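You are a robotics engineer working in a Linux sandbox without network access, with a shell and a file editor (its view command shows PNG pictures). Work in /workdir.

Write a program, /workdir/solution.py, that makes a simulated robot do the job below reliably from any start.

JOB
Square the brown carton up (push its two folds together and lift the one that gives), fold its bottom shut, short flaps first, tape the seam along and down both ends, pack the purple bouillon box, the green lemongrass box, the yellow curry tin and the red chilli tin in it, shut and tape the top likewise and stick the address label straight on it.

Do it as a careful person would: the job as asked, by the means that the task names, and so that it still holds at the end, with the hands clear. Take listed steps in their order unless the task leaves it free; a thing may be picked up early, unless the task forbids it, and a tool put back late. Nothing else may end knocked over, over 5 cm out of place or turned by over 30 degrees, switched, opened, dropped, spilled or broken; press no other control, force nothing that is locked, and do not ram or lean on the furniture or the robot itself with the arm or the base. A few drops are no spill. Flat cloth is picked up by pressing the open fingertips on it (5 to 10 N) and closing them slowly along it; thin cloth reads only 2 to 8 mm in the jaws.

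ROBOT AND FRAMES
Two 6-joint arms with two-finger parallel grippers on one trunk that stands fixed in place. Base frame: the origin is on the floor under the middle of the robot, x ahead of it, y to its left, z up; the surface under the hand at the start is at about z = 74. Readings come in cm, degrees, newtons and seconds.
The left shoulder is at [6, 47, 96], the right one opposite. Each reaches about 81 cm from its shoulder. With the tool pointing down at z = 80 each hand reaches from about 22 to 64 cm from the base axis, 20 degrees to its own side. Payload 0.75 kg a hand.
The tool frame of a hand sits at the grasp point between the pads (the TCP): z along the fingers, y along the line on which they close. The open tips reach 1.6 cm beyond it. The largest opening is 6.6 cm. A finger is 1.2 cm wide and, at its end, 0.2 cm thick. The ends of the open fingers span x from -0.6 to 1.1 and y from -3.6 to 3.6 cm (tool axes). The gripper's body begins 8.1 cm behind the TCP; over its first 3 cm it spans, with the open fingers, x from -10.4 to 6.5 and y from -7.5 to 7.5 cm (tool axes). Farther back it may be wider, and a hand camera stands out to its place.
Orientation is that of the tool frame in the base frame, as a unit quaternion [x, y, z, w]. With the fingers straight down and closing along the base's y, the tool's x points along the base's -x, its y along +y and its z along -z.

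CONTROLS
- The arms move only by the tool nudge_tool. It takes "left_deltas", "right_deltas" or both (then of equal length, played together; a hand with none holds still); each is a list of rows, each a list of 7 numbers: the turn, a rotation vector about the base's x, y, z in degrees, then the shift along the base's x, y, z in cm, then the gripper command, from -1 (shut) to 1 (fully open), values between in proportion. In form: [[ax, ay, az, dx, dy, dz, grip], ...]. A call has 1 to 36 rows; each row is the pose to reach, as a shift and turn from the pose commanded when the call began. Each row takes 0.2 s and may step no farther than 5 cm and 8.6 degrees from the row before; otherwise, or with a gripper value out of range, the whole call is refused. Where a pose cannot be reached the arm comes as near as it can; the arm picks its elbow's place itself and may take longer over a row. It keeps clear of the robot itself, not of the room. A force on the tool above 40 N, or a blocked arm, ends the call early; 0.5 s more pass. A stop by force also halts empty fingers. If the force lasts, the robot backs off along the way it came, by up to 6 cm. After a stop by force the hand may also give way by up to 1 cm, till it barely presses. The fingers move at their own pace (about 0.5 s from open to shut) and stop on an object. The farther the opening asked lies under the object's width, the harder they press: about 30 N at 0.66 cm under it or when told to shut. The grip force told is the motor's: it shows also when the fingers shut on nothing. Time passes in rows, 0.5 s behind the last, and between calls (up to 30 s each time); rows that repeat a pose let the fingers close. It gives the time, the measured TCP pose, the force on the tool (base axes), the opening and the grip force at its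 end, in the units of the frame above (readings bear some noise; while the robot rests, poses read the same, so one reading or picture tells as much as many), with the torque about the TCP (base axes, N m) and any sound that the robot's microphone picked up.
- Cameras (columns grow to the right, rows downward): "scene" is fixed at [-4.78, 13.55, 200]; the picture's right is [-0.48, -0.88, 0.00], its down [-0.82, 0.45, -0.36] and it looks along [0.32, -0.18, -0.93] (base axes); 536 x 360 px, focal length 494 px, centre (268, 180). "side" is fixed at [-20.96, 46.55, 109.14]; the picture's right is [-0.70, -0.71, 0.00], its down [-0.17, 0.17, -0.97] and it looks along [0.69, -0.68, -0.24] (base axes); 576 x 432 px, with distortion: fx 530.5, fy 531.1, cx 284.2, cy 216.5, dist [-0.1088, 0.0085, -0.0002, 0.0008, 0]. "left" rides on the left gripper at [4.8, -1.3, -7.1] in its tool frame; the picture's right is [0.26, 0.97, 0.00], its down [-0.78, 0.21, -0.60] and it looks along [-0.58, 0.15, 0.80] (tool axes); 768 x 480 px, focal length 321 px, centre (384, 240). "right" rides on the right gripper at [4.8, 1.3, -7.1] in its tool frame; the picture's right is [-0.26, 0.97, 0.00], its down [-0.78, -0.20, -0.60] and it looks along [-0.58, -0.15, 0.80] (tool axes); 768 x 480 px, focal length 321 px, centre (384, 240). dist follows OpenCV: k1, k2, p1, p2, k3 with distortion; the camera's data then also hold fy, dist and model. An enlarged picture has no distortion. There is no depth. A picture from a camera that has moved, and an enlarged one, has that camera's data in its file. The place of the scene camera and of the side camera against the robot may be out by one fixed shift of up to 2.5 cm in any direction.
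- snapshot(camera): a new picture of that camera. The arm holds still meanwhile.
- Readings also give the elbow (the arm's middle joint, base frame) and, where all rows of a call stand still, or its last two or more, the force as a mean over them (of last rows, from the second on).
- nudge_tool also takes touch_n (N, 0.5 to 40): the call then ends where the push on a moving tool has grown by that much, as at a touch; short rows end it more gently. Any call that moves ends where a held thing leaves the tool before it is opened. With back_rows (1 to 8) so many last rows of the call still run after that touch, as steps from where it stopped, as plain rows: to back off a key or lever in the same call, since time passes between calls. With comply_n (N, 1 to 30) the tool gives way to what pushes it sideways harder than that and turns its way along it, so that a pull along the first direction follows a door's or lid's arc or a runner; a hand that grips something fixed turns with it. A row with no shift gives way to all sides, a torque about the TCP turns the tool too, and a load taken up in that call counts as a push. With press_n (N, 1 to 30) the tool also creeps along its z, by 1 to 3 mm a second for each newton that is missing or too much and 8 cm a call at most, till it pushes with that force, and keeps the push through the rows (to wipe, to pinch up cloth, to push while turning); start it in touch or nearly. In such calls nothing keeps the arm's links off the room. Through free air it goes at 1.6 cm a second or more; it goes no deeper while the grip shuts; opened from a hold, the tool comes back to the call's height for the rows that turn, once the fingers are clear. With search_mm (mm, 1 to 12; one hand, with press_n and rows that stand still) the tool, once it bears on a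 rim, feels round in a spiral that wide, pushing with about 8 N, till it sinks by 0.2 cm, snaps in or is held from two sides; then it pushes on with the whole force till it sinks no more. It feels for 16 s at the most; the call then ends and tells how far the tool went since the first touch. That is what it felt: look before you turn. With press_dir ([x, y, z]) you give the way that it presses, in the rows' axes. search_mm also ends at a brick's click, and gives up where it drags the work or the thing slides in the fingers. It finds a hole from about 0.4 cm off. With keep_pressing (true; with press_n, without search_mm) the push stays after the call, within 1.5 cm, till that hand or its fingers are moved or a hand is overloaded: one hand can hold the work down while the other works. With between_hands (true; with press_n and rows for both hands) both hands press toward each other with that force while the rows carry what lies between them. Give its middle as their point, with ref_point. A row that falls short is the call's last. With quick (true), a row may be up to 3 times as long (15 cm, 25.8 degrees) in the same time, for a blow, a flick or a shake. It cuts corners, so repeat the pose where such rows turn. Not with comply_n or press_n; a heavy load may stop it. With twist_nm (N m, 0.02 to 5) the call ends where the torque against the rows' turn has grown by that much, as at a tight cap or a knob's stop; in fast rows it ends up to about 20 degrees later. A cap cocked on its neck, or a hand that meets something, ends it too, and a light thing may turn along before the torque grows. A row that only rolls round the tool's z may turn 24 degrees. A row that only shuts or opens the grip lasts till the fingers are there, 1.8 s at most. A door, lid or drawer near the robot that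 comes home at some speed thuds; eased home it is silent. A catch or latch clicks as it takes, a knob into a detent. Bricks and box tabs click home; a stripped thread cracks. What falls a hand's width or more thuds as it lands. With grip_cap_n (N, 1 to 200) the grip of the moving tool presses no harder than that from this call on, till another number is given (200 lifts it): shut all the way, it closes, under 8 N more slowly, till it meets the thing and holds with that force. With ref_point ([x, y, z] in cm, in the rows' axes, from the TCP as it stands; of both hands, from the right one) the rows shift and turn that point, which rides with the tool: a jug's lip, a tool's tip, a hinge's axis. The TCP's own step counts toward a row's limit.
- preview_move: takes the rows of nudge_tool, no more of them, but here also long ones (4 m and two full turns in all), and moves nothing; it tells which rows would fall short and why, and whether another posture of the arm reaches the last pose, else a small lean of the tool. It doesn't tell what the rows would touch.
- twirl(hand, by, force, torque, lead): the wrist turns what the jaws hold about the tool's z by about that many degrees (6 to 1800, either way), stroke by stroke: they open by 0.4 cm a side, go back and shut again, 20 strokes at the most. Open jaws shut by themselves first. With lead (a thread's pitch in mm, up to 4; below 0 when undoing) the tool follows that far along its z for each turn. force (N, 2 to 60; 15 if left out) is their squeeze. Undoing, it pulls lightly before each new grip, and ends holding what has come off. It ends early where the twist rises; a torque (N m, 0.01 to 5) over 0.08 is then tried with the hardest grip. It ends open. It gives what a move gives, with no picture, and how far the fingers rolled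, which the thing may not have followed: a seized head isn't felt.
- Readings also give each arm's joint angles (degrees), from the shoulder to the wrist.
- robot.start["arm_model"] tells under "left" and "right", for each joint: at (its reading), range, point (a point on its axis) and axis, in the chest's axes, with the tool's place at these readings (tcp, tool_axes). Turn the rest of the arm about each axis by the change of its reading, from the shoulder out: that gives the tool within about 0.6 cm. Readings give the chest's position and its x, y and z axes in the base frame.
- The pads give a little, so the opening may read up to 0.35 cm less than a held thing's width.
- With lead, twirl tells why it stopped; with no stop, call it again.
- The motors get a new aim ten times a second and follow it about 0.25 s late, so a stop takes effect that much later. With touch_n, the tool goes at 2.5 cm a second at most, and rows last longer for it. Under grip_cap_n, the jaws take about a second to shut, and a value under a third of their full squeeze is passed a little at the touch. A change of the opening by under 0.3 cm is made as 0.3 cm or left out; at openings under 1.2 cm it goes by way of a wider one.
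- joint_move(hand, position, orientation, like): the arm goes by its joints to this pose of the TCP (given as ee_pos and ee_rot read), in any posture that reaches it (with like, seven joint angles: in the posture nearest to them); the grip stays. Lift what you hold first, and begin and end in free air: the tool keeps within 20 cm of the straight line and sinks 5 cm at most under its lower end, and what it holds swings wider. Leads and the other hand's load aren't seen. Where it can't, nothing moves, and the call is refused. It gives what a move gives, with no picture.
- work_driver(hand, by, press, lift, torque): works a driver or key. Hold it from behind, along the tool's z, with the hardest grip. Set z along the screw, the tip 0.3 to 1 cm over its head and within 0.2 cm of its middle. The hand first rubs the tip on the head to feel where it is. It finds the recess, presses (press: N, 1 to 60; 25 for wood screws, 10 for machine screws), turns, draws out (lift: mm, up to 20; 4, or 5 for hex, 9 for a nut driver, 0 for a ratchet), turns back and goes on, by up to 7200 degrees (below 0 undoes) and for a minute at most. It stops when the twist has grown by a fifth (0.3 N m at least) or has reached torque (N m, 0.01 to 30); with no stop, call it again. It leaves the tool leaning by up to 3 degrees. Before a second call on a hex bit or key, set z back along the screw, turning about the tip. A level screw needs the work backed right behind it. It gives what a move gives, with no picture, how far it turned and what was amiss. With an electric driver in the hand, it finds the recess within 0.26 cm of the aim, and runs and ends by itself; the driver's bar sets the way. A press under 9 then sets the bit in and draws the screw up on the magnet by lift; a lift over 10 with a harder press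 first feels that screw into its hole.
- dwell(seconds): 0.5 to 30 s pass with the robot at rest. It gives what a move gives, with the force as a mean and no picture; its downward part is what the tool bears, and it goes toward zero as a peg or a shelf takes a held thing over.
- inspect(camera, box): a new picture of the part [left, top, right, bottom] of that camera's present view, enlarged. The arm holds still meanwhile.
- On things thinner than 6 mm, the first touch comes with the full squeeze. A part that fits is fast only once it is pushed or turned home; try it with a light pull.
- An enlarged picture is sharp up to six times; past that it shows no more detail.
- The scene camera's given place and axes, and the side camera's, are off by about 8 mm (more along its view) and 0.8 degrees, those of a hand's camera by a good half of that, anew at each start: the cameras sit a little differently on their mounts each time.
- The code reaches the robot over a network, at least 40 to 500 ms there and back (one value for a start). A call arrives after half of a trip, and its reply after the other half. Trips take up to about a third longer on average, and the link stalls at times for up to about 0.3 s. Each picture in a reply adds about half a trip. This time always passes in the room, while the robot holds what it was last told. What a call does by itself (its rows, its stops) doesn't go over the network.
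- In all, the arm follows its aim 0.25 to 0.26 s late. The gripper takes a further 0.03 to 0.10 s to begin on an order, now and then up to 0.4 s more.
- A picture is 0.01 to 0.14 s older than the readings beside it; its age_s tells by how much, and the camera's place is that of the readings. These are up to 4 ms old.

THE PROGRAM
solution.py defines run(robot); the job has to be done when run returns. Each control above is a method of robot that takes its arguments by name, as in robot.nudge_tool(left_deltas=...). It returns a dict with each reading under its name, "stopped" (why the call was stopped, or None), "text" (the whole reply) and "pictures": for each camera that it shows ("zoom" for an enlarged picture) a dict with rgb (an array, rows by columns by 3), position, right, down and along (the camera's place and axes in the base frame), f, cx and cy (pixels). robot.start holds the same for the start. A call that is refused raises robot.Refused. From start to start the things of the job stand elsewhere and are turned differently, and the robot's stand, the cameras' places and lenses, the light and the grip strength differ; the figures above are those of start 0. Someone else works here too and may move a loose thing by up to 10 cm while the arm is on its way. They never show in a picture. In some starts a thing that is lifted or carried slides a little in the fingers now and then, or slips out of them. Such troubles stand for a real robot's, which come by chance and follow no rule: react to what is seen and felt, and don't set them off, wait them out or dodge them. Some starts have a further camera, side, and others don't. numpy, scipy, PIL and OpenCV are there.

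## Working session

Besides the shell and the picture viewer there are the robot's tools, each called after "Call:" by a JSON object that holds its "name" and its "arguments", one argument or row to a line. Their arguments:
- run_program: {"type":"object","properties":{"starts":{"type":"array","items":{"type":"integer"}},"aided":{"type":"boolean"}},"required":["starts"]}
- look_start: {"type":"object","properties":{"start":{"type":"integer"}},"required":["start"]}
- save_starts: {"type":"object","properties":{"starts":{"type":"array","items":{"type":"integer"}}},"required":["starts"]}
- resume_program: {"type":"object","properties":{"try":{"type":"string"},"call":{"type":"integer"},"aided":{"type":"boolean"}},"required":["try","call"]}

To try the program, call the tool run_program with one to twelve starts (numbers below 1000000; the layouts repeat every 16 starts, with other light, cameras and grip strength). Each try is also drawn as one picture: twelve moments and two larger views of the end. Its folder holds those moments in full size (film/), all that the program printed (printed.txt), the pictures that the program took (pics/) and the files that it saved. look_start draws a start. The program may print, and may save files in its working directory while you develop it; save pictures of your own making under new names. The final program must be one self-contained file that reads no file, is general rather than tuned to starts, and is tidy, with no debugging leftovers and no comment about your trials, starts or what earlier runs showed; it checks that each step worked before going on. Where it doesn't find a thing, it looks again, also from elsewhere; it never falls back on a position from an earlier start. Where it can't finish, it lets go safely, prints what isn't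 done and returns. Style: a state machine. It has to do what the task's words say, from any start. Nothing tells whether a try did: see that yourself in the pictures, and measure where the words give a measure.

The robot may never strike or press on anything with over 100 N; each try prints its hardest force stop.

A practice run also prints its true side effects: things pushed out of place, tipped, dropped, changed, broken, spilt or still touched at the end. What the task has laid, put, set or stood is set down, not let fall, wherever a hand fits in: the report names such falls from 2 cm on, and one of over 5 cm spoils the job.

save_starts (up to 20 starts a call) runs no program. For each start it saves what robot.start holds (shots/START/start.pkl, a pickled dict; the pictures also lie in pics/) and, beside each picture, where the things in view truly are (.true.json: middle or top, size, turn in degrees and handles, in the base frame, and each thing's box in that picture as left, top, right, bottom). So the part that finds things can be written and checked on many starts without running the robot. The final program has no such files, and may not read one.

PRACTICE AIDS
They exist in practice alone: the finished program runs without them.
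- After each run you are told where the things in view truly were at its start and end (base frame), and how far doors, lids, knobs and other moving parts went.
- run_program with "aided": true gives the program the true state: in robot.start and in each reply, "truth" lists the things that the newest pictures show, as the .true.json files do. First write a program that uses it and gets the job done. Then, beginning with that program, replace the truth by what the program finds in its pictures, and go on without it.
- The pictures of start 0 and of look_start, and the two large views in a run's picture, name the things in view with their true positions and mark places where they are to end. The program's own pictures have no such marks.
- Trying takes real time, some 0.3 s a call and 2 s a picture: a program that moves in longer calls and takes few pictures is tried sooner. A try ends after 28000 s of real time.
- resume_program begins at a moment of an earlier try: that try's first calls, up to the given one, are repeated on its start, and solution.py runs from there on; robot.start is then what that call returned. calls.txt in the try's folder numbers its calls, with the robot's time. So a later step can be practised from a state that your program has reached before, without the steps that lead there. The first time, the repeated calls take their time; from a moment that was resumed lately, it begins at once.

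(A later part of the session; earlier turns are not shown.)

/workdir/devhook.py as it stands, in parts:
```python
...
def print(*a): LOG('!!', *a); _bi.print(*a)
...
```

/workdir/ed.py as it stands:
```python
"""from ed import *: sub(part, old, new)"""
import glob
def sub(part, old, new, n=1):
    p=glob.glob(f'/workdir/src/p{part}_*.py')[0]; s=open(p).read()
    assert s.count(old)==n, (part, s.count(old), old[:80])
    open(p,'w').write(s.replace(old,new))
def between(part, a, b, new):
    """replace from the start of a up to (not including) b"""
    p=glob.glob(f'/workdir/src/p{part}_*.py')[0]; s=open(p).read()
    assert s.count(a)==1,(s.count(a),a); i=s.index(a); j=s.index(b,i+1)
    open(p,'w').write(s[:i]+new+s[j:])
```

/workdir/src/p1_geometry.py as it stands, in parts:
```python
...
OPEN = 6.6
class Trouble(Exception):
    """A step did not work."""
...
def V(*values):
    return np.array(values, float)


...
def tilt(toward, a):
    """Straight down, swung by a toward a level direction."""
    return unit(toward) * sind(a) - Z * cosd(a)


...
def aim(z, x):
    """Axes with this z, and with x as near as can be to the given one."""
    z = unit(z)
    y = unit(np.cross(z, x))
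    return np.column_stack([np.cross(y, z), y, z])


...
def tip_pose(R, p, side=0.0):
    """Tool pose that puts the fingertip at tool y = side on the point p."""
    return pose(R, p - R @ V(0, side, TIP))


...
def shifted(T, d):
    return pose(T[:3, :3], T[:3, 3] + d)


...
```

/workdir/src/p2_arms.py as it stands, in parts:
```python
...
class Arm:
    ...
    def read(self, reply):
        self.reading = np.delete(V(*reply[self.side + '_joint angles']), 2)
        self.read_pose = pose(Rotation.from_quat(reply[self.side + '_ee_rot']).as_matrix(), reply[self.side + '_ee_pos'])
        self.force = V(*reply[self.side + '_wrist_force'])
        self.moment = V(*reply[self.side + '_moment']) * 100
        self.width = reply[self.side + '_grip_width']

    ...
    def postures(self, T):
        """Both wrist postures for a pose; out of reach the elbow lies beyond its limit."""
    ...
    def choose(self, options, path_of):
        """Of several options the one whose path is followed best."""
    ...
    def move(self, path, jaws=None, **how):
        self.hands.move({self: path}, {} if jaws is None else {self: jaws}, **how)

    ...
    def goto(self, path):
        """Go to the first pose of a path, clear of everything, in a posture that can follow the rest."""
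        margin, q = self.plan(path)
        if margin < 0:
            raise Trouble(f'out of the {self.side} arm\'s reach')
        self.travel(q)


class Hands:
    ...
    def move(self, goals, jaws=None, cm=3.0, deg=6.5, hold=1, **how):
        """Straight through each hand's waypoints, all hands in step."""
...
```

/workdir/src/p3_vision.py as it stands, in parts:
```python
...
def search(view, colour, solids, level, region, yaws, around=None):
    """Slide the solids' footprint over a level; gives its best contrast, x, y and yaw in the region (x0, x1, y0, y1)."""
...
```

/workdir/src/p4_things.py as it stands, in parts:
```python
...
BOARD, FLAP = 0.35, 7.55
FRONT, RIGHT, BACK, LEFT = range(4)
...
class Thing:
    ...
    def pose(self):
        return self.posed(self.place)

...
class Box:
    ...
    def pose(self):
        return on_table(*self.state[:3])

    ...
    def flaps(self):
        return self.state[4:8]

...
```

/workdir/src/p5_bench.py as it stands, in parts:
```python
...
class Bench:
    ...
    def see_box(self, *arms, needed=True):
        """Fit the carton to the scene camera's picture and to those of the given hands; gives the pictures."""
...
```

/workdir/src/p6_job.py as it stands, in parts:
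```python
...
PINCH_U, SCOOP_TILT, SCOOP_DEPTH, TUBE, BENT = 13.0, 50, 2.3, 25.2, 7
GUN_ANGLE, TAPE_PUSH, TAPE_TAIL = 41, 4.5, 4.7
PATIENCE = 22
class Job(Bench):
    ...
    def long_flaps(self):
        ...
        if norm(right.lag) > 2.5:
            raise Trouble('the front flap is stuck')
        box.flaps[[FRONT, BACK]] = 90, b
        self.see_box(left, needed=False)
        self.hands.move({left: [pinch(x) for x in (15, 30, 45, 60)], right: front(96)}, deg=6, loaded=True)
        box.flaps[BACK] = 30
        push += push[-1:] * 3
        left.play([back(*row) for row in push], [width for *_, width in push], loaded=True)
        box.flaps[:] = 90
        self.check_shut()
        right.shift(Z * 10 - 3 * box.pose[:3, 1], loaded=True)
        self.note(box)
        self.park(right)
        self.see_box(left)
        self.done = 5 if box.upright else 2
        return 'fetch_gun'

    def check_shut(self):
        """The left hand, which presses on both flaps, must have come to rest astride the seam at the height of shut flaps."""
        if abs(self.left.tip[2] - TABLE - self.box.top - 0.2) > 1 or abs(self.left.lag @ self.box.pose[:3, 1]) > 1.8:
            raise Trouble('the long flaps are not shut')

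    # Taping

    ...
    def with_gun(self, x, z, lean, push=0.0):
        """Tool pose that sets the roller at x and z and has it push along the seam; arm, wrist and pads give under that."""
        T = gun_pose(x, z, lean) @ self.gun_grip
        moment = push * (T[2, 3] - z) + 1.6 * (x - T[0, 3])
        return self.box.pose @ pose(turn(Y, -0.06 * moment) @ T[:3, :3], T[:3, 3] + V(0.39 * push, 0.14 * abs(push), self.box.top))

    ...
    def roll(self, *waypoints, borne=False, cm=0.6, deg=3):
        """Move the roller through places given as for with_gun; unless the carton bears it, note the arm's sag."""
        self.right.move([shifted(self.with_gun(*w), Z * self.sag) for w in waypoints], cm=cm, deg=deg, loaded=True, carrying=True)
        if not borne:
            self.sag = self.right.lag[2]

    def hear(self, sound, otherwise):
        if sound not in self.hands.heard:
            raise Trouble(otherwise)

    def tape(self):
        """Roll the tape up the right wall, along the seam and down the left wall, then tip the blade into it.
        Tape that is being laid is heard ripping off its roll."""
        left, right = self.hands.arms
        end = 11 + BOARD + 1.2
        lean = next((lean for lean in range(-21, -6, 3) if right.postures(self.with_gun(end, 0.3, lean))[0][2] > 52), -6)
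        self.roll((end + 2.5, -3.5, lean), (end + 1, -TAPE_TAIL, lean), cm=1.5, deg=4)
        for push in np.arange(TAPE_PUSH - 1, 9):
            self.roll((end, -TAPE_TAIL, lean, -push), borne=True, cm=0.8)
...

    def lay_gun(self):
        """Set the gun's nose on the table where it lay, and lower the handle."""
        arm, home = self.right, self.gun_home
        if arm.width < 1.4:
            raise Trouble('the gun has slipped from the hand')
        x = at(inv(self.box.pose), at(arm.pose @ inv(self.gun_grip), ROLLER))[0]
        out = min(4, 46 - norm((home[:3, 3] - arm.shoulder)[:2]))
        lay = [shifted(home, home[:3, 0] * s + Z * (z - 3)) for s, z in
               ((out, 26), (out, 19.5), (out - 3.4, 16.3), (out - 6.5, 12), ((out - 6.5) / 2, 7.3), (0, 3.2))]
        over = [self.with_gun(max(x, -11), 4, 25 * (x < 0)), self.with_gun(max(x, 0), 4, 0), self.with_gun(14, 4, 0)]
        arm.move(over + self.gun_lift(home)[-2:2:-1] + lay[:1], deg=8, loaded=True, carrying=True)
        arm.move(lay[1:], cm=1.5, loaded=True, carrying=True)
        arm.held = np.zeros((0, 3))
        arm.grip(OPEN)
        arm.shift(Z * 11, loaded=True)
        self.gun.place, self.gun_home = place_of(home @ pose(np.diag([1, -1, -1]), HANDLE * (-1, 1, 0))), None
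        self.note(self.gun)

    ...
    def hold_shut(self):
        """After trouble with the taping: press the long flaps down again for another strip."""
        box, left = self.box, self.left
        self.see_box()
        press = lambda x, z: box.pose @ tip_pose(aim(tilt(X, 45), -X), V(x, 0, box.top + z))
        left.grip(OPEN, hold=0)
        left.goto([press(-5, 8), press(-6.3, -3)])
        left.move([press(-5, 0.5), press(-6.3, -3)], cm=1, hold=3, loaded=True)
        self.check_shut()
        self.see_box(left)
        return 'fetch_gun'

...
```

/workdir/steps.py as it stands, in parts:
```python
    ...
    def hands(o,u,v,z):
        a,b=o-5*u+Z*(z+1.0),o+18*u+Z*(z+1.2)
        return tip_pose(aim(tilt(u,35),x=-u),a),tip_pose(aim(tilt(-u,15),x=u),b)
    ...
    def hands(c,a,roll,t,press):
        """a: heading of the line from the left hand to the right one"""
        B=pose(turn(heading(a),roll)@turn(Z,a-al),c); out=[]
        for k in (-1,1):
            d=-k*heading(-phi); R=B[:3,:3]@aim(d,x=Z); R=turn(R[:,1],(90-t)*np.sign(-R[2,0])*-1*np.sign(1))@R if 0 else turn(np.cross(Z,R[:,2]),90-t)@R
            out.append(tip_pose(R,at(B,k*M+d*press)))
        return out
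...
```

View /workdir/tmp/m.png

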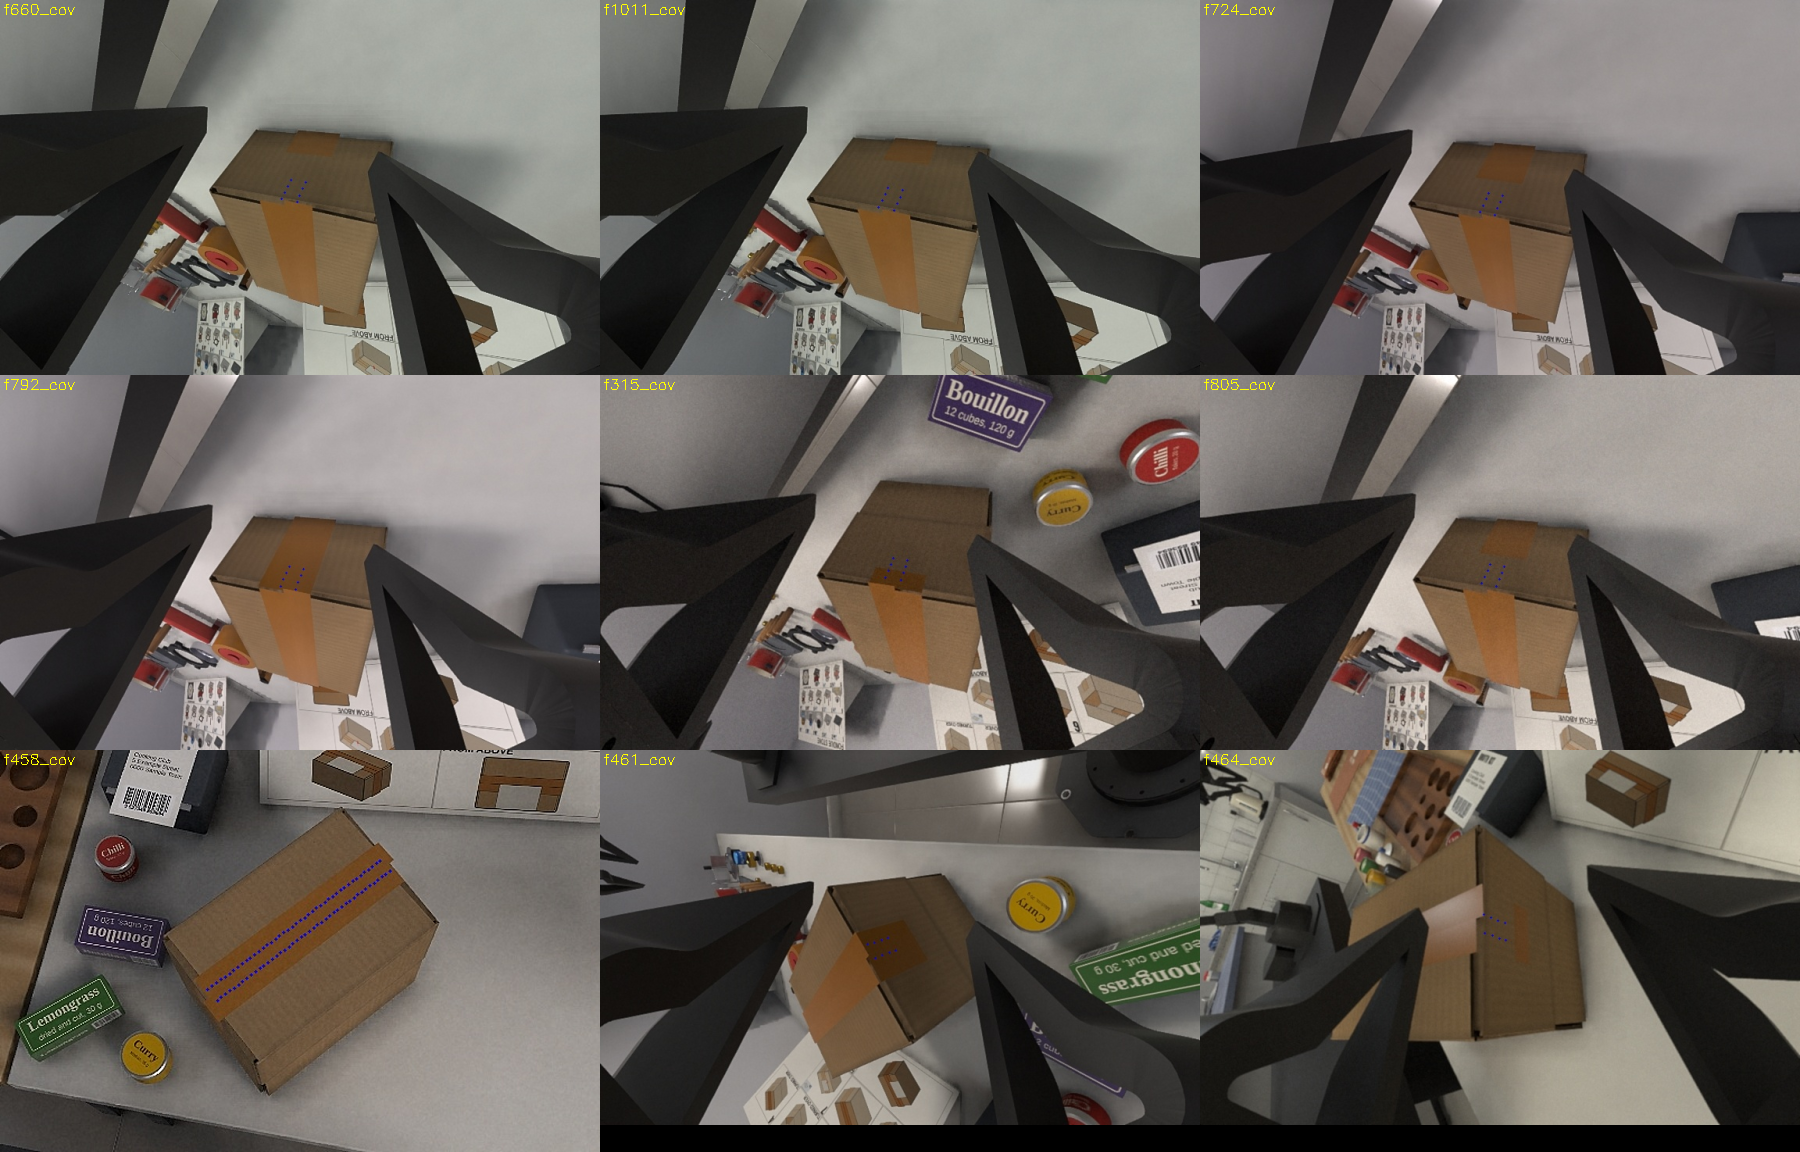

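```bash
cd /workdir; sed -n '/def roll/,/def lay_gun/p' src/p6_job.py | head -5; grep -h 'coverage\|tape:175[4-6]' runs/10[0-5]*/log.txt | head -0; python3 - <<'EOF'
import glob,re
for log in sorted(glob.glob('/workdir/runs/10[0-5]*/log.txt')):
    L=open(log).read().split('\n'); cur=None
    for i,l in enumerate(L):
        if l.startswith('== tape'): cur=[]; cov=[]
        if cur is not None and 'nudge R' in l and '<tape:' in l: cur.append(l)
        if cur is not None and l.startswith('    coverage'):
            cov.append(l.split()[1][:4])
            if len(cov)==3:
                k=[j for j,x in enumerate(cur) if re.search(r'R1[345] ',x)]
                k=k[0] if k else None
                f=lambda x: '%s %s %s %s'%(re.search(r'lag\[\s*(\S+)',x)[1],re.search(r'M\[\s*\S+\s+(\S+)',x)[1],re.search(r' w(\S+)',x)[1],'R'*x.count('rip')+'S'*x.count('snap'))
                if k: print(log[14:25],cov,' | '.join(f(x) for x in cur[k+1:k+5]),'|| start',' | '.join(f(x) for x in cur[1:k-2]))
                cur=None
EOF
```

```text
    def roll(self, *waypoints, borne=False, cm=0.6, deg=3):
        """Move the roller through places given as for with_gun; unless the carton bears it, note the arm's sag."""
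        self.right.move([shifted(self.with_gun(*w), Z * self.sag) for w in waypoints], cm=cm, deg=deg, loaded=True, carrying=True)
        if not borne:
            self.sag = self.right.lag[2]
100_start33 ['1.0', '1.0', '0.0'] 0.1 39 2.19 R | 0.1 31 2.19  | 1.1 56 2.20 R | 0.6 38 2.20 S || start -0.9 -77 2.20  | 0 26 2.19 R
100_start33 ['1.0', '1.0', '0.0'] 0.1 29 2.20 R | 0.1 37 2.20  | 1.1 63 2.22 RR | 0.7 36 2.22  || start -0.9 -90 2.20  | -0 31 2.19 
100_start33 ['1.0', '1.0', '0.0'] 0 40 2.19 R | 0.1 41 2.19  | 1.1 57 2.22 R | 0.7 36 2.22  || start -0.9 -91 2.20  | -0.1 24 2.19 
100_start33 ['1.0', '1.0', '0.0'] 0.3 38 2.19 R | 0.3 29 2.19  | 1.3 58 2.20  | 0.8 38 2.22 R || start -0.9 -92 2.20  | -0 26 2.19 R
100_start33 ['1.0', '1.0', '0.0'] 0.3 32 2.19 R | 0.3 33 2.19  | 1.2 60 2.20 R | 0.8 35 2.22  || start -0.8 -91 2.20  | -0 24 2.19 
100_start33 ['1.0', '1.0', '0.0'] 0.2 36 2.19  | 0.2 31 2.19  | 1.2 61 2.20 R | 0.8 32 2.20  || start -0.8 -88 2.20  | -0 24 2.19 
100_start40 ['1.0', '1.0', '0.0'] 0.2 39 2.18  | 0.2 17 2.18  | 1.3 63 2.19 R | 0.9 36 2.21  || start -0.6 -65 2.21  | -0 27 2.18 
100_start40 ['1.0', '1.0', '0.0'] -0 39 2.19 R | 0 23 2.19  | 1.3 63 2.21 RR | 0.8 40 2.21  || start -0.6 -89 2.19  | 0 25 2.18 
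100_start41 ['1.0', '1.0', '1.0'] -0 41 2.17 R | -0 35 2.17  | 1.6 72 2.20 R | 1.1 44 2.20 S || start -0.9 -102 2.17 R | -0 27 2.17 R
100_start41 ['1.0', '1.0', '1.0'] 0.1 39 2.20  | 0.1 32 2.20  | 1.8 69 2.20 R | 1.3 44 2.20 S || start -0.6 -83 2.20 R | 0.2 28 2.17 R
100_start42 ['1.0', '1.0', '0.0'] 0.1 38 2.18 R | 0.2 34 2.18  | 1.5 63 2.22 R | 1 47 2.22  || start -0.7 -64 2.18  | -0.1 27 2.18 
100_start42 ['1.0', '1.0', '1.0'] 0.1 40 2.18 R | 0.1 36 2.18  | 1.4 65 2.22 RR | 1 45 2.22  || start -0.9 -79 2.18 R | -0.1 20 2.18 R
100_start44 ['1.0', '1.0', '1.0'] 0.3 26 2.17 R | 0.3 25 2.17  | 1.5 67 2.20 RR | 1 52 2.20  || start -0.9 -104 2.20 R | 0.1 23 2.17 RR
100_start46 ['1.0', '1.0', '1.0'] -0 33 2.20 R | -0.1 30 2.20  | 1.5 74 2.20 R | 1 49 2.24 S || start -0.8 -95 2.20 R | -0 24 2.16 
100_start47 ['1.0', '1.0', '1.0'] 0.2 37 2.18  | 0.1 20 2.18  | 1.7 72 2.19 R | 1.2 45 2.19  || start -0.9 -88 2.19  | 0.1 24 2.18 RR
103_start33 ['1.0', '1.0', '0.0'] 0.2 40 2.20 R | 0.2 31 2.20  | 1.3 65 2.22 R | 0.8 41 2.22 S || start -0.7 -78 2.22 R | -0 22 2.19  | -0.1 28 2.19 
104_start33 ['1.0', '1.0', '1.0'] 0.1 34 2.20 R | 0.1 28 2.19  | 1.5 62 2.20 R | 0.9 44 2.22  || start -0.6 -61 2.19  | -0.7 -89 2.20 R | -0.1 25 2.17 R
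105_start48 ['1.0', '1.0', '1.0'] 0 30 2.18 R | 0 25 2.18  | 1.9 75 2.18 RR | 1.3 55 2.21  || start -0.8 -81 2.18 R | -0.1 27 2.18 RR
105_start49 ['1.0', '1.0', '1.0'] 0.2 35 2.18 R | 0.2 16 2.18  | 1.4 58 2.18 R | 0.9 38 2.18  || start -0.8 -93 2.18 R | -0 21 2.18 R
105_start49 ['1.0', '1.0', '1.0'] 0.2 38 2.22 R | 0.2 21 2.22  | 1.7 64 2.22 R | 1.2 40 2.26  || start -0.5 -64 2.18 R | 0.1 17 2.18 R
105_start50 ['1.0', '1.0', '1.0'] 0.2 29 2.18 R | 0.2 13 2.18  | 1.7 65 2.18 R | 1.1 40 2.18  || start -0.9 -93 2.21 R | -0.2 21 2.18 RR
105_start51 ['1.0', '1.0', '1.0'] 0.4 37 2.21 R | 0.4 18 2.21  | 1.5 60 2.27 R | 0.8 32 2.30  || start -0.4 -76 2.21  | -0.6 -84 2.24  | -0.6 -91 2.30 R | 0.3 23 2.19 RR
105_start51 ['1.0', '0.0', '1.0'] 0.2 31 2.24  | 0.3 18 2.24  | 1.7 67 2.27  | 0.7 33 2.35  || start -0.5 -76 2.21  | -0.5 -90 2.24  | -0.5 -98 2.32 R | 0.2 30 2.19 RR
105_start51 ['1.0', '0.0', '1.0'] 0.2 40 2.21  | 0.2 24 2.21  | 1.6 59 2.24  | 0.8 32 2.30  || start -0.3 -59 2.24  | -0.5 -92 2.27  | -0.5 -87 2.32 R | 0.2 31 2.19 RR
105_start51 ['1.0', '0.0', '1.0'] 0.2 36 2.24  | 0.2 16 2.24  | 1.6 60 2.27  | 0.8 31 2.32  || start -0.4 -70 2.21  | -0.4 -95 2.24  | -0.5 -98 2.32 R | 0.3 30 2.19 RR
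105_start51 ['1.0', '0.0', '1.0'] 0.3 38 2.21  | 0.3 16 2.21  | 1.6 68 2.27  | 0.7 27 2.30 S || start -0.5 -80 2.21  | -0.5 -74 2.27  | -0.5 -85 2.32 R | 0.3 26 2.19 RR
105_start51 ['1.0', '0.0', '1.0'] 0.1 38 2.21  | 0.2 15 2.21  | 1.7 56 2.30  | 0.7 29 2.32 S || start -0.5 -68 2.19  | -0.4 -69 2.27 R | 0.3 30 2.19 RR
105_start51 ['1.0', '0.0', '1.0'] 0.2 34 2.24  | 0.2 25 2.24  | 1.6 66 2.30  | 0.8 39 2.32 S || start -0.4 -59 2.21  | -0.5 -83 2.24  | -0.5 -97 2.30 R | 0.2 25 2.19 RR
105_start53 ['1.0', '1.0', '1.0'] 0.2 34 2.20 R | 0.1 29 2.20  | 1.7 72 2.23 R | 1.1 39 2.23 S || start -0.6 -75 2.20 R | 0.1 24 2.16 RR
105_start53 ['1.0', '0.0', '1.0'] 0.1 29 2.20  | 0.2 15 2.20  | 1.7 67 2.23  | 1.3 39 2.23 S || start -0.6 -80 2.20 R | 0.2 22 2.16 RR
105_start53 ['1.0', '1.0', '1.0'] -0.1 34 2.20 R | 0.1 25 2.20  | 1.8 73 2.23 R | 1.4 44 2.23 S || start -0.6 -79 2.20 R | 0.1 25 2.16 R
105_start56 ['1.0', '1.0', '1.0'] 0.1 27 2.19 R | 0.1 17 2.19  | 1.5 67 2.22 R | 0.9 36 2.25 S || start -0.5 -69 2.19 R | 0.1 13 2.19 R
105_start56 ['1.0', '1.0', '1.0'] 0.1 41 2.22 R | 0.1 22 2.22  | 2.1 76 2.28 RRS | 1.2 44 2.28 S || start -0.2 -45 2.19  | -0.4 -59 2.19  | -0.5 -92 2.19 R | 0 28 2.16 RR
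105_start58 ['1.0', '1.0', '1.0'] 0.1 31 2.18 R | 0.1 29 2.18  | 1.9 71 2.21 R | 1.3 46 2.21 S || start -0.8 -92 2.18 R | -0.1 26 2.18 RR
105_start58 ['1.0', '1.0', '1.0'] 0.1 35 2.18 R | 0.1 25 2.18  | 2 67 2.21 RR | 1.5 46 2.21  || start -0.5 -64 2.18 R | 0.2 21 2.18 RR
105_start59 ['1.0', '1.0', '1.0'] 0.5 32 2.16 R | 0.5 27 2.16  | 1.8 61 2.19 RR | 1.4 42 2.19  || start -0.8 -93 2.19 R | 0.1 29 2.19 RR
105_start59 ['1.0', '1.0', '1.0'] 0.3 35 2.19 R | 0.3 16 2.19  | 1.9 65 2.21 R | 1.4 45 2.21  || start -0.5 -93 2.19 R | 0.2 25 2.16 RR
105_start60 ['1.0', '0.5', '1.0'] 0.3 34 2.18 R | 0.3 20 2.18  | 1.8 67 2.18  | 1.4 49 2.21  || start -0.3 -95 2.21 R | 0.3 19 2.18 RR
105_start60 ['1.0', '1.0', '1.0'] 0.3 37 2.18 R | 0.3 29 2.18  | 1.6 71 2.18 R | 1.3 49 2.18  || start -0.7 -89 2.18  | -0.7 -109 2.21 R | 0.2 25 2.18 R
105_start60 ['1.0', '0.0', '1.0'] 0.3 39 2.21  | 0.3 29 2.21  | 1.9 77 2.24  | 1.3 47 2.24 S || start -0.6 -96 2.18 RRS | 0.3 12 2.18 RRRRSSS
105_start60 ['1.0', '1.0', '1.0'] 0.4 35 2.18 R | 0.4 31 2.18  | 1.9 72 2.21 RR | 1.4 56 2.21  || start -0.5 -75 2.18 R | 0.3 23 2.18 RR
105_start61 ['1.0', '1.0', '0.12'] 0.4 29 2.20 R | 0.4 21 2.20  | 1.6 55 2.24  | 1 31 2.24 RS || start -0.8 -59 2.20  | -0.8 -84 2.22  | -1 -88 2.26  | -1 -111 2.32 R | -0.1 14 2.19 
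105_start63 ['1.0', '1.0', '1.0'] 0 36 2.18 R | -0 23 2.18  | 1.7 69 2.20 RR | 1.2 54 2.20 S || start -0.9 -89 2.18 R | -0 13 2.17 RR
105_start63 ['1.0', '1.0', '1.0'] 0.1 34 2.18 R | 0.1 24 2.18  | 1.8 77 2.20 R | 1.4 42 2.21 S || start -0.7 -88 2.18 R | 0 15 2.18 RR
```

```bash
cd /workdir; sed -i 's/\bunbent\b/known/g' src/p4_things.py src/p6_job.py; python3 - <<'EOF'
from ed import *
sub(4,"known names the upper short flaps that have not been touched, and so are known to stand straight.","known names the upper flaps whose angle is certain: the short ones while untouched, and all once they are shut.")
sub(6,"""            raise Trouble('the long flaps are not shut')
""","""            raise Trouble('the long flaps are not shut')
        self.box.flaps[:], self.box.known = 90, {FRONT, RIGHT, BACK, LEFT}
""")
sub(6,"""        box.flaps[:] = 90
        self.check_shut()
""","""        box.flaps[BACK] = 90
        self.check_shut()
""")
sub(6,"""        box, left = self.box, self.left
        self.see_box()
        press =""","""        box, left = self.box, self.left
        box.known = {LEFT, RIGHT}
        self.see_box()
        press =""")
between(6,"    def tape(self):","    def lay_gun(self):",'''    def dab(self, x, levels, lean):
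        """Press the roller on an end wall at each level, harder and harder until the tape takes; gives the last push."""
        side, push, levels = np.sign(x), TAPE_PUSH, list(levels)
        while levels:
            if push > 9:
                raise Trouble('the tape does not stick to the wall')
            self.roll((x + side, levels[0], lean), cm=1)
            self.roll((x, levels[0], lean, -side * push), borne=True, cm=1.5)
            heard = self.hands.heard
            self.roll((x + side, levels[0], lean), borne=True, cm=1.5)
            if 'rip' in heard + self.hands.heard:
                del levels[0]
            else:
                push += 1
        return push

    def tape(self):
        """Lay the tape up the right wall, along the seam and down the left wall, then tip the blade into it.
        Tape that is being laid is heard ripping off its roll."""
        left, right = self.hands.arms
        end, levels = 11 + BOARD + 1.2, np.linspace(-TAPE_TAIL, -0.8, 3)
        lean = next((lean for lean in range(-21, -6, 3) if right.postures(self.with_gun(end, 0.3, lean))[0][2] > 52), -6)
        self.roll((end + 2.5, -3.5, lean), cm=1.5, deg=4)
        self.dab(end, levels, lean)
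        self.roll((end + 1, 2.5, lean + 6), (10, 2.4, 5), cm=1.2)
        self.see_box(left, needed=False)
        self.roll((10, -1, 5), (1, -1, 5), borne=True)
        self.hear('rip', 'the tape did not stick to the seam')
        top = self.box.pose @ pose(p=Z * self.box.top)
        brace = lambda camera, y, z: top @ tip_pose(aim(tilt(V(0.9, -1, 0), 45), camera * V(1, 0.9, 0)), V(-4, y, z), camera * OPEN / 2)
        way = lambda camera: [brace(camera, 11, 7), brace(camera, 8, 2.5), brace(camera, 5.3, 1.2), brace(camera, 5.8, -3.8)]
        left.move([shifted(left.goal, Z * 8), shifted(left.goal, top[:3, :3] @ V(-4, 6, 11))], OPEN, cm=1.5, loaded=True)
        camera = left.choose((1, -1), way)
        left.goto(way(camera))
        left.move(way(camera)[1:], cm=1.2, loaded=True)
        self.see_box(left, needed=False)
        self.roll((-10.2, -1, 8), (-10.2, 1.8, 8), borne=True)
        self.roll((-end - 0.5, 1.8, 58), cm=2, deg=5)
        push = self.dab(-end, levels[::-1], 58)
        for lean in (45, 38, 31, 24, 16):
            self.roll((-end, -TAPE_TAIL, lean, push * 0.8), borne=True)
            if 'snap' in self.hands.heard:
                break
        self.hear('snap', 'the blade did not cut the tape')
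        self.roll((-14.5, -4.5, 35), (-15, 2.5, 42), cm=1.5, deg=6)
        left.move(way(camera)[2::-1], loaded=True)
        return 'return_gun'

''')
sub(6,"GUN_ANGLE, TAPE_PUSH, TAPE_TAIL = 41, 4.5, 4.7","GUN_ANGLE, TAPE_PUSH, TAPE_TAIL = 41, 4.5, 4.6")
EOF
cat build.py; grep -n '^== ' runs/105_start51/log.txt | sed -n 18,40p
```

```text
"""python3 build.py [final | key=value ...]"""
import sys,glob,re
src=''.join(open(f).read() for f in sorted(glob.glob('/workdir/src/p*.py')))
if sys.argv[1:]!=['final']:
    DEV={}
    for a in sys.argv[1:]:
        k,v=a.split('=',1)
        try: DEV[k]=eval(v) if k!='fix' else v
        except (NameError,SyntaxError): DEV[k]=v
    job=src[src.index('class Job(Bench)'):]
    states=sorted(n for n in set(re.findall(r"'(\w+)'",job)) if f'    def {n}(self):' in job)
    extra=open(f'/workdir/tmp/{DEV["x"]}.py').read()+'\nJob.experiment=experiment\n' if 'x' in DEV else ''
    if extra: states.append('experiment'); DEV['then']='experiment'
    src+='\n'+extra+f'\n\nDEV = {DEV!r}\nDEV_STATES = {states!r}\n'+open('/workdir/devhook.py').read()
    print(DEV,len(states),'states')
compile(src,'solution.py','exec'); open('/workdir/solution.py','w').write(src)
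import runpy,os; os.chdir('/workdir/tmp'); runpy.run_path('/workdir/solution.py')
475:== pack at call 341 t 690 cpu 25
508:== pack at call 367 t 735 cpu 28
550:== pack at call 397 t 788 cpu 34
582:== pack at call 423 t 833 cpu 37
625:== pack at call 455 t 888 cpu 38
667:== pack at call 488 t 945 cpu 42
695:== pack at call 512 t 986 cpu 43
732:== short_flaps at call 540 t 1043 cpu 52
789:== long_flaps at call 581 t 1128 cpu 56
818:== fetch_gun at call 604 t 1174 cpu 57
830:== hang_gun at call 615 t 1197 cpu 57
839:== tape at call 619 t 1203 cpu 58
867:== return_gun at call 644 t 1270 cpu 58
879:== check_tape at call 652 t 1300 cpu 59
904:== hold_shut at call 670 t 1327 cpu 59
916:== fetch_gun at call 675 t 1338 cpu 60
928:== hang_gun at call 686 t 1361 cpu 60
937:== tape at call 690 t 1368 cpu 60
966:== return_gun at call 716 t 1438 cpu 61
978:== check_tape at call 724 t 1467 cpu 61
1003:== hold_shut at call 742 t 1494 cpu 62
1015:== fetch_gun at call 747 t 1505 cpu 62
1027:== hang_gun at call 758 t 1529 cpu 63
```

```bash
cd /workdir; grep -n "fix\|DEV.get\|DEV\[" devhook.py | cut -c1-260; ls runs/105_start51/job* | tr '\n' ' '; python3 build.py src=105_start51 call=615 state=hang_gun stop=stick_label troubles=1 "probe=('tape',)" "fix=job.box.known={0,1,2,3};job.box.flaps[:]=90"
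```

```text
31:            except s.Refused as e: LOG(s.n, _where(), name, 'REFUSED', str(e)[:200]); s.n -= DEV.get('refused', 0); raise
46:            if name == 'nudge_tool' and _where().split('<')[-1].split(':')[0] in DEV.get('probe', ()):
97:        if name == DEV.get('stop') or (name, self.done) == DEV.get('stop'): raise _Stop
101:            for cam in ('scene', 'left', 'right') if DEV.get('shots', 1) else ():
104:            if self.troubled > DEV.get('troubles', 99): LOG('!!', name, _sys.exc_info()[1]); _bi.print(name, _sys.exc_info()[1]); raise _Stop
113:        for p in sorted(_glob.glob(f'/workdir/runs/{DEV["src"]}*/job_*.pkl'), key=lambda p: -_os.path.getmtime(p)):
115:            if move[0] == DEV['call'] and DEV.get('state', name) == name: hits.append(p)
118:        state = DEV.get('then', state); exec(DEV.get('fix', ''), globals(), dict(job=job))
runs/105_start51/job_1042.8_short_flaps.pkl runs/105_start51/job_111.3_make_room.pkl runs/105_start51/job_111.3_take_stock.pkl runs/105_start51/job_1128.4_long_flaps.pkl runs/105_start51/job_1173.8_fetch_gun.pkl runs/105_start51/job_1197.0_hang_gun.pkl runs/105_start51/job_1203.1_tape.pkl runs/105_start51/job_1270.4_return_gun.pkl runs/105_start51/job_1299.7_check_tape.pkl runs/105_start51/job_1326.8_hold_shut.pkl runs/105_start51/job_1337.8_fetch_gun.pkl runs/105_start51/job_1361.3_hang_gun.pkl runs/105_start51/job_1367.7_tape.pkl runs/105_start51/job_1437.9_return_gun.pkl runs/105_start51/job_1467.3_check_tape.pkl runs/105_start51/job_1494.2_hold_shut.pkl runs/105_start51/job_1504.9_fetch_gun.pkl runs/105_start51/job_1528.8_hang_gun.pkl runs/105_start51/job_1534.9_tape.pkl runs/105_start51/job_1601.7_return_gun.pkl runs/105_start51/job_162.1_make_room.pkl runs/105_start51/job_1630.7_check_tape.pkl runs/105_start51/job_1657.5_hold_shut.pkl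 runs/105_start51/job_1668.1_fetch_gun.pkl runs/105_start51/job_1692.3_hang_gun.pkl runs/105_start51/job_1698.5_tape.pkl runs/105_start51/job_1762.8_return_gun.pkl runs/105_start51/job_1791.4_check_tape.pkl runs/105_start51/job_1817.7_hold_shut.pkl runs/105_start51/job_1828.7_fetch_gun.pkl runs/105_start51/job_1852.6_hang_gun.pkl runs/105_start51/job_1859.0_tape.pkl runs/105_start51/job_187.6_make_room.pkl runs/105_start51/job_187.6_stand_up.pkl runs/105_start51/job_1922.3_return_gun.pkl runs/105_start51/job_1951.8_check_tape.pkl runs/105_start51/job_1978.6_hold_shut.pkl runs/105_start51/job_1989.4_fetch_gun.pkl runs/105_start51/job_2013.4_hang_gun.pkl runs/105_start51/job_2019.6_tape.pkl runs/105_start51/job_2082.9_return_gun.pkl runs/105_start51/job_2112.1_check_tape.pkl runs/105_start51/job_2139.2_hold_shut.pkl runs/105_start51/job_2150.2_fetch_gun.pkl runs/105_start51/job_2173.6_hang_gun.pkl runs/105_start51/job_2179.8_tape.pkl runs/105_start51/job_2241.9_return_gun.pkl runs/105_start51/job_257.4_square.pkl runs/105_start51/job_311.4_short_flaps.pkl runs/105_start51/job_383.5_long_flaps.pkl runs/105_start51/job_443.3_fetch_gun.pkl runs/105_start51/job_468.2_hang_gun.pkl runs/105_start51/job_474.6_tape.pkl runs/105_start51/job_5.9_calibrate.pkl runs/105_start51/job_539.8_return_gun.pkl runs/105_start51/job_569.5_check_tape.pkl runs/105_start51/job_590.0_turn_over.pkl runs/105_start51/job_622.6_open_top.pkl runs/105_start51/job_690.4_pack.pkl runs/105_start51/job_734.9_pack.pkl runs/105_start51/job_788.2_pack.pkl runs/105_start51/job_832.8_pack.pkl runs/105_start51/job_887.5_pack.pkl runs/105_start51/job_944.7_pack.pkl runs/105_start51/job_985.5_pack.pkl {'src': '105_start51', 'call': 615, 'state': 'hang_gun', 'stop': 'stick_label', 'troubles': 1, 'probe': ('tape',), 'fix':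 'job.box.known={0,1,2,3};job.box.flaps[:]=90'} 19 states
```

Call:
{"name": "resume_program", "arguments": {
  "try": "105_start51",
  "call": 615,
  "aided": true
}}

```text
start 51: the program ran to its end; ended at 1372 s after 102 calls; force stops 0; side effects: none; picture: runs/106_start51/film.png
truly, at the start (base frame, cm): brown carton middle [37.2, -6.6, 74.2], turned -88.0 degrees; purple bouillon box middle [46.4, 21.8, 75.6], turned 165.0 degrees; brown carton inside top [32.7, -6.7, 81.8], turned -88.0 degrees; green lemongrass box middle [31.7, 21.8, 75.7], turned -159.0 degrees; yellow curry tin middle [35.4, 10.9, 75.9], turned 41.0 degrees; red chilli tin middle [56.0, -1.8, 75.8], turned 156.0 degrees; address label middle [58.0, 18.8, 81.5], turned -80.0 degrees; blue toothpick holder middle [26.2, 38.5, 76.9], turned -90.0 degrees; black pepper shaker middle [33.4, 41.5, 76.8], turned -90.0 degrees; brown carton left bottom flap middle [28.6, -3.3, 74.8], turned to 0.0 degrees (shut 90.0, open 0.0); brown carton front bottom flap middle [28.3, -6.8, 74.2], turned to 0.0 degrees (shut 90.0, open 0.0); brown carton back bottom flap middle [28.8, -21.8, 75.1], turned to 0.0 degrees (shut 90.0, open 0.0); label feeder middle [60.5, 19.2, 77.7], turned -80.0 degrees; brown carton left wall middle [37.1, -3.0, 74.8], turned to 2.0 degrees (shut 90.0, open 0.0); brown carton back wall middle [37.7, -21.5, 75.1], turned to 178.0 degrees (shut 90.0, open 0.0); small sherry glass middle [26.2, 45.5, 76.8], turned -90.0 degrees
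truly, at the end (base frame, cm): brown carton middle [47.5, -8.8, 79.2], turned -43.0 degrees; purple bouillon box middle [44.9, -12.4, 76.3], turned -44.0 degrees; brown carton inside top [42.3, -14.5, 74.8], turned -43.0 degrees; green lemongrass box middle [40.3, -17.5, 76.4], turned -42.0 degrees; yellow curry tin middle [45.1, -11.3, 79.8], turned 120.0 degrees; red chilli tin middle [40.7, -17.5, 79.9], turned 94.0 degrees; address label middle [58.0, 18.8, 81.5], turned -80.0 degrees; wooden leg middle [36.1, -69.4, 78.0], turned -90.0 degrees; wooden leg middle [36.1, -63.8, 78.0], turned -90.0 degrees; wooden leg middle [36.1, -75.0, 78.0], turned -90.0 degrees; wooden leg middle [36.1, -58.2, 78.0], turned -90.0 degrees; green dip pot middle [26.2, 62.2, 75.8], turned -90.0 degrees; thumb nut middle [29.1, -67.5, 74.6], turned -90.0 degrees; thumb nut middle [29.1, -61.9, 74.6], turned -90.0 degrees; snuffer lid middle [27.1, -75.4, 75.1], turned -90.0 degrees; broth cup lid middle [33.4, 58.0, 75.4], turned -90.0 degrees
truly, parts that move: brown carton left bottom flap turns from 90 (shut) to 0 (open) degrees: 0 at the start, 0 to 155 on the way, 89.7 at the end; brown carton front bottom flap turns from 90 (shut) to 0 (open) degrees: 0 at the start, -1.3 to 90.4 on the way, 90 at the end; brown carton back bottom flap turns from 90 (shut) to 0 (open) degrees: 0 at the start, -30.4 to 90.5 on the way, 90 at the end; brown carton left wall turns from 90 (shut) to 0 (open) degrees: 2 at the start, 2 to 135 on the way, 87.5 at the end; brown carton back wall turns from 90 (shut) to 0 (open) degrees: 178 at the start, 45 to 178 on the way, 92.5 at the end; brown carton left top flap turns from 90 (shut) to 0 (open) degrees: 0 at the start, 0 to 150.5 on the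 way, 90.4 at the end; brown carton front top flap turns from 90 (shut) to 0 (open) degrees: 0 at the start, -52.7 to 90.4 on the way, 90.3 at the end; brown carton back top flap turns from 90 (shut) to 0 (open) degrees: 0 at the start, -52.3 to 90.4 on the way, 90.3 at the end
```

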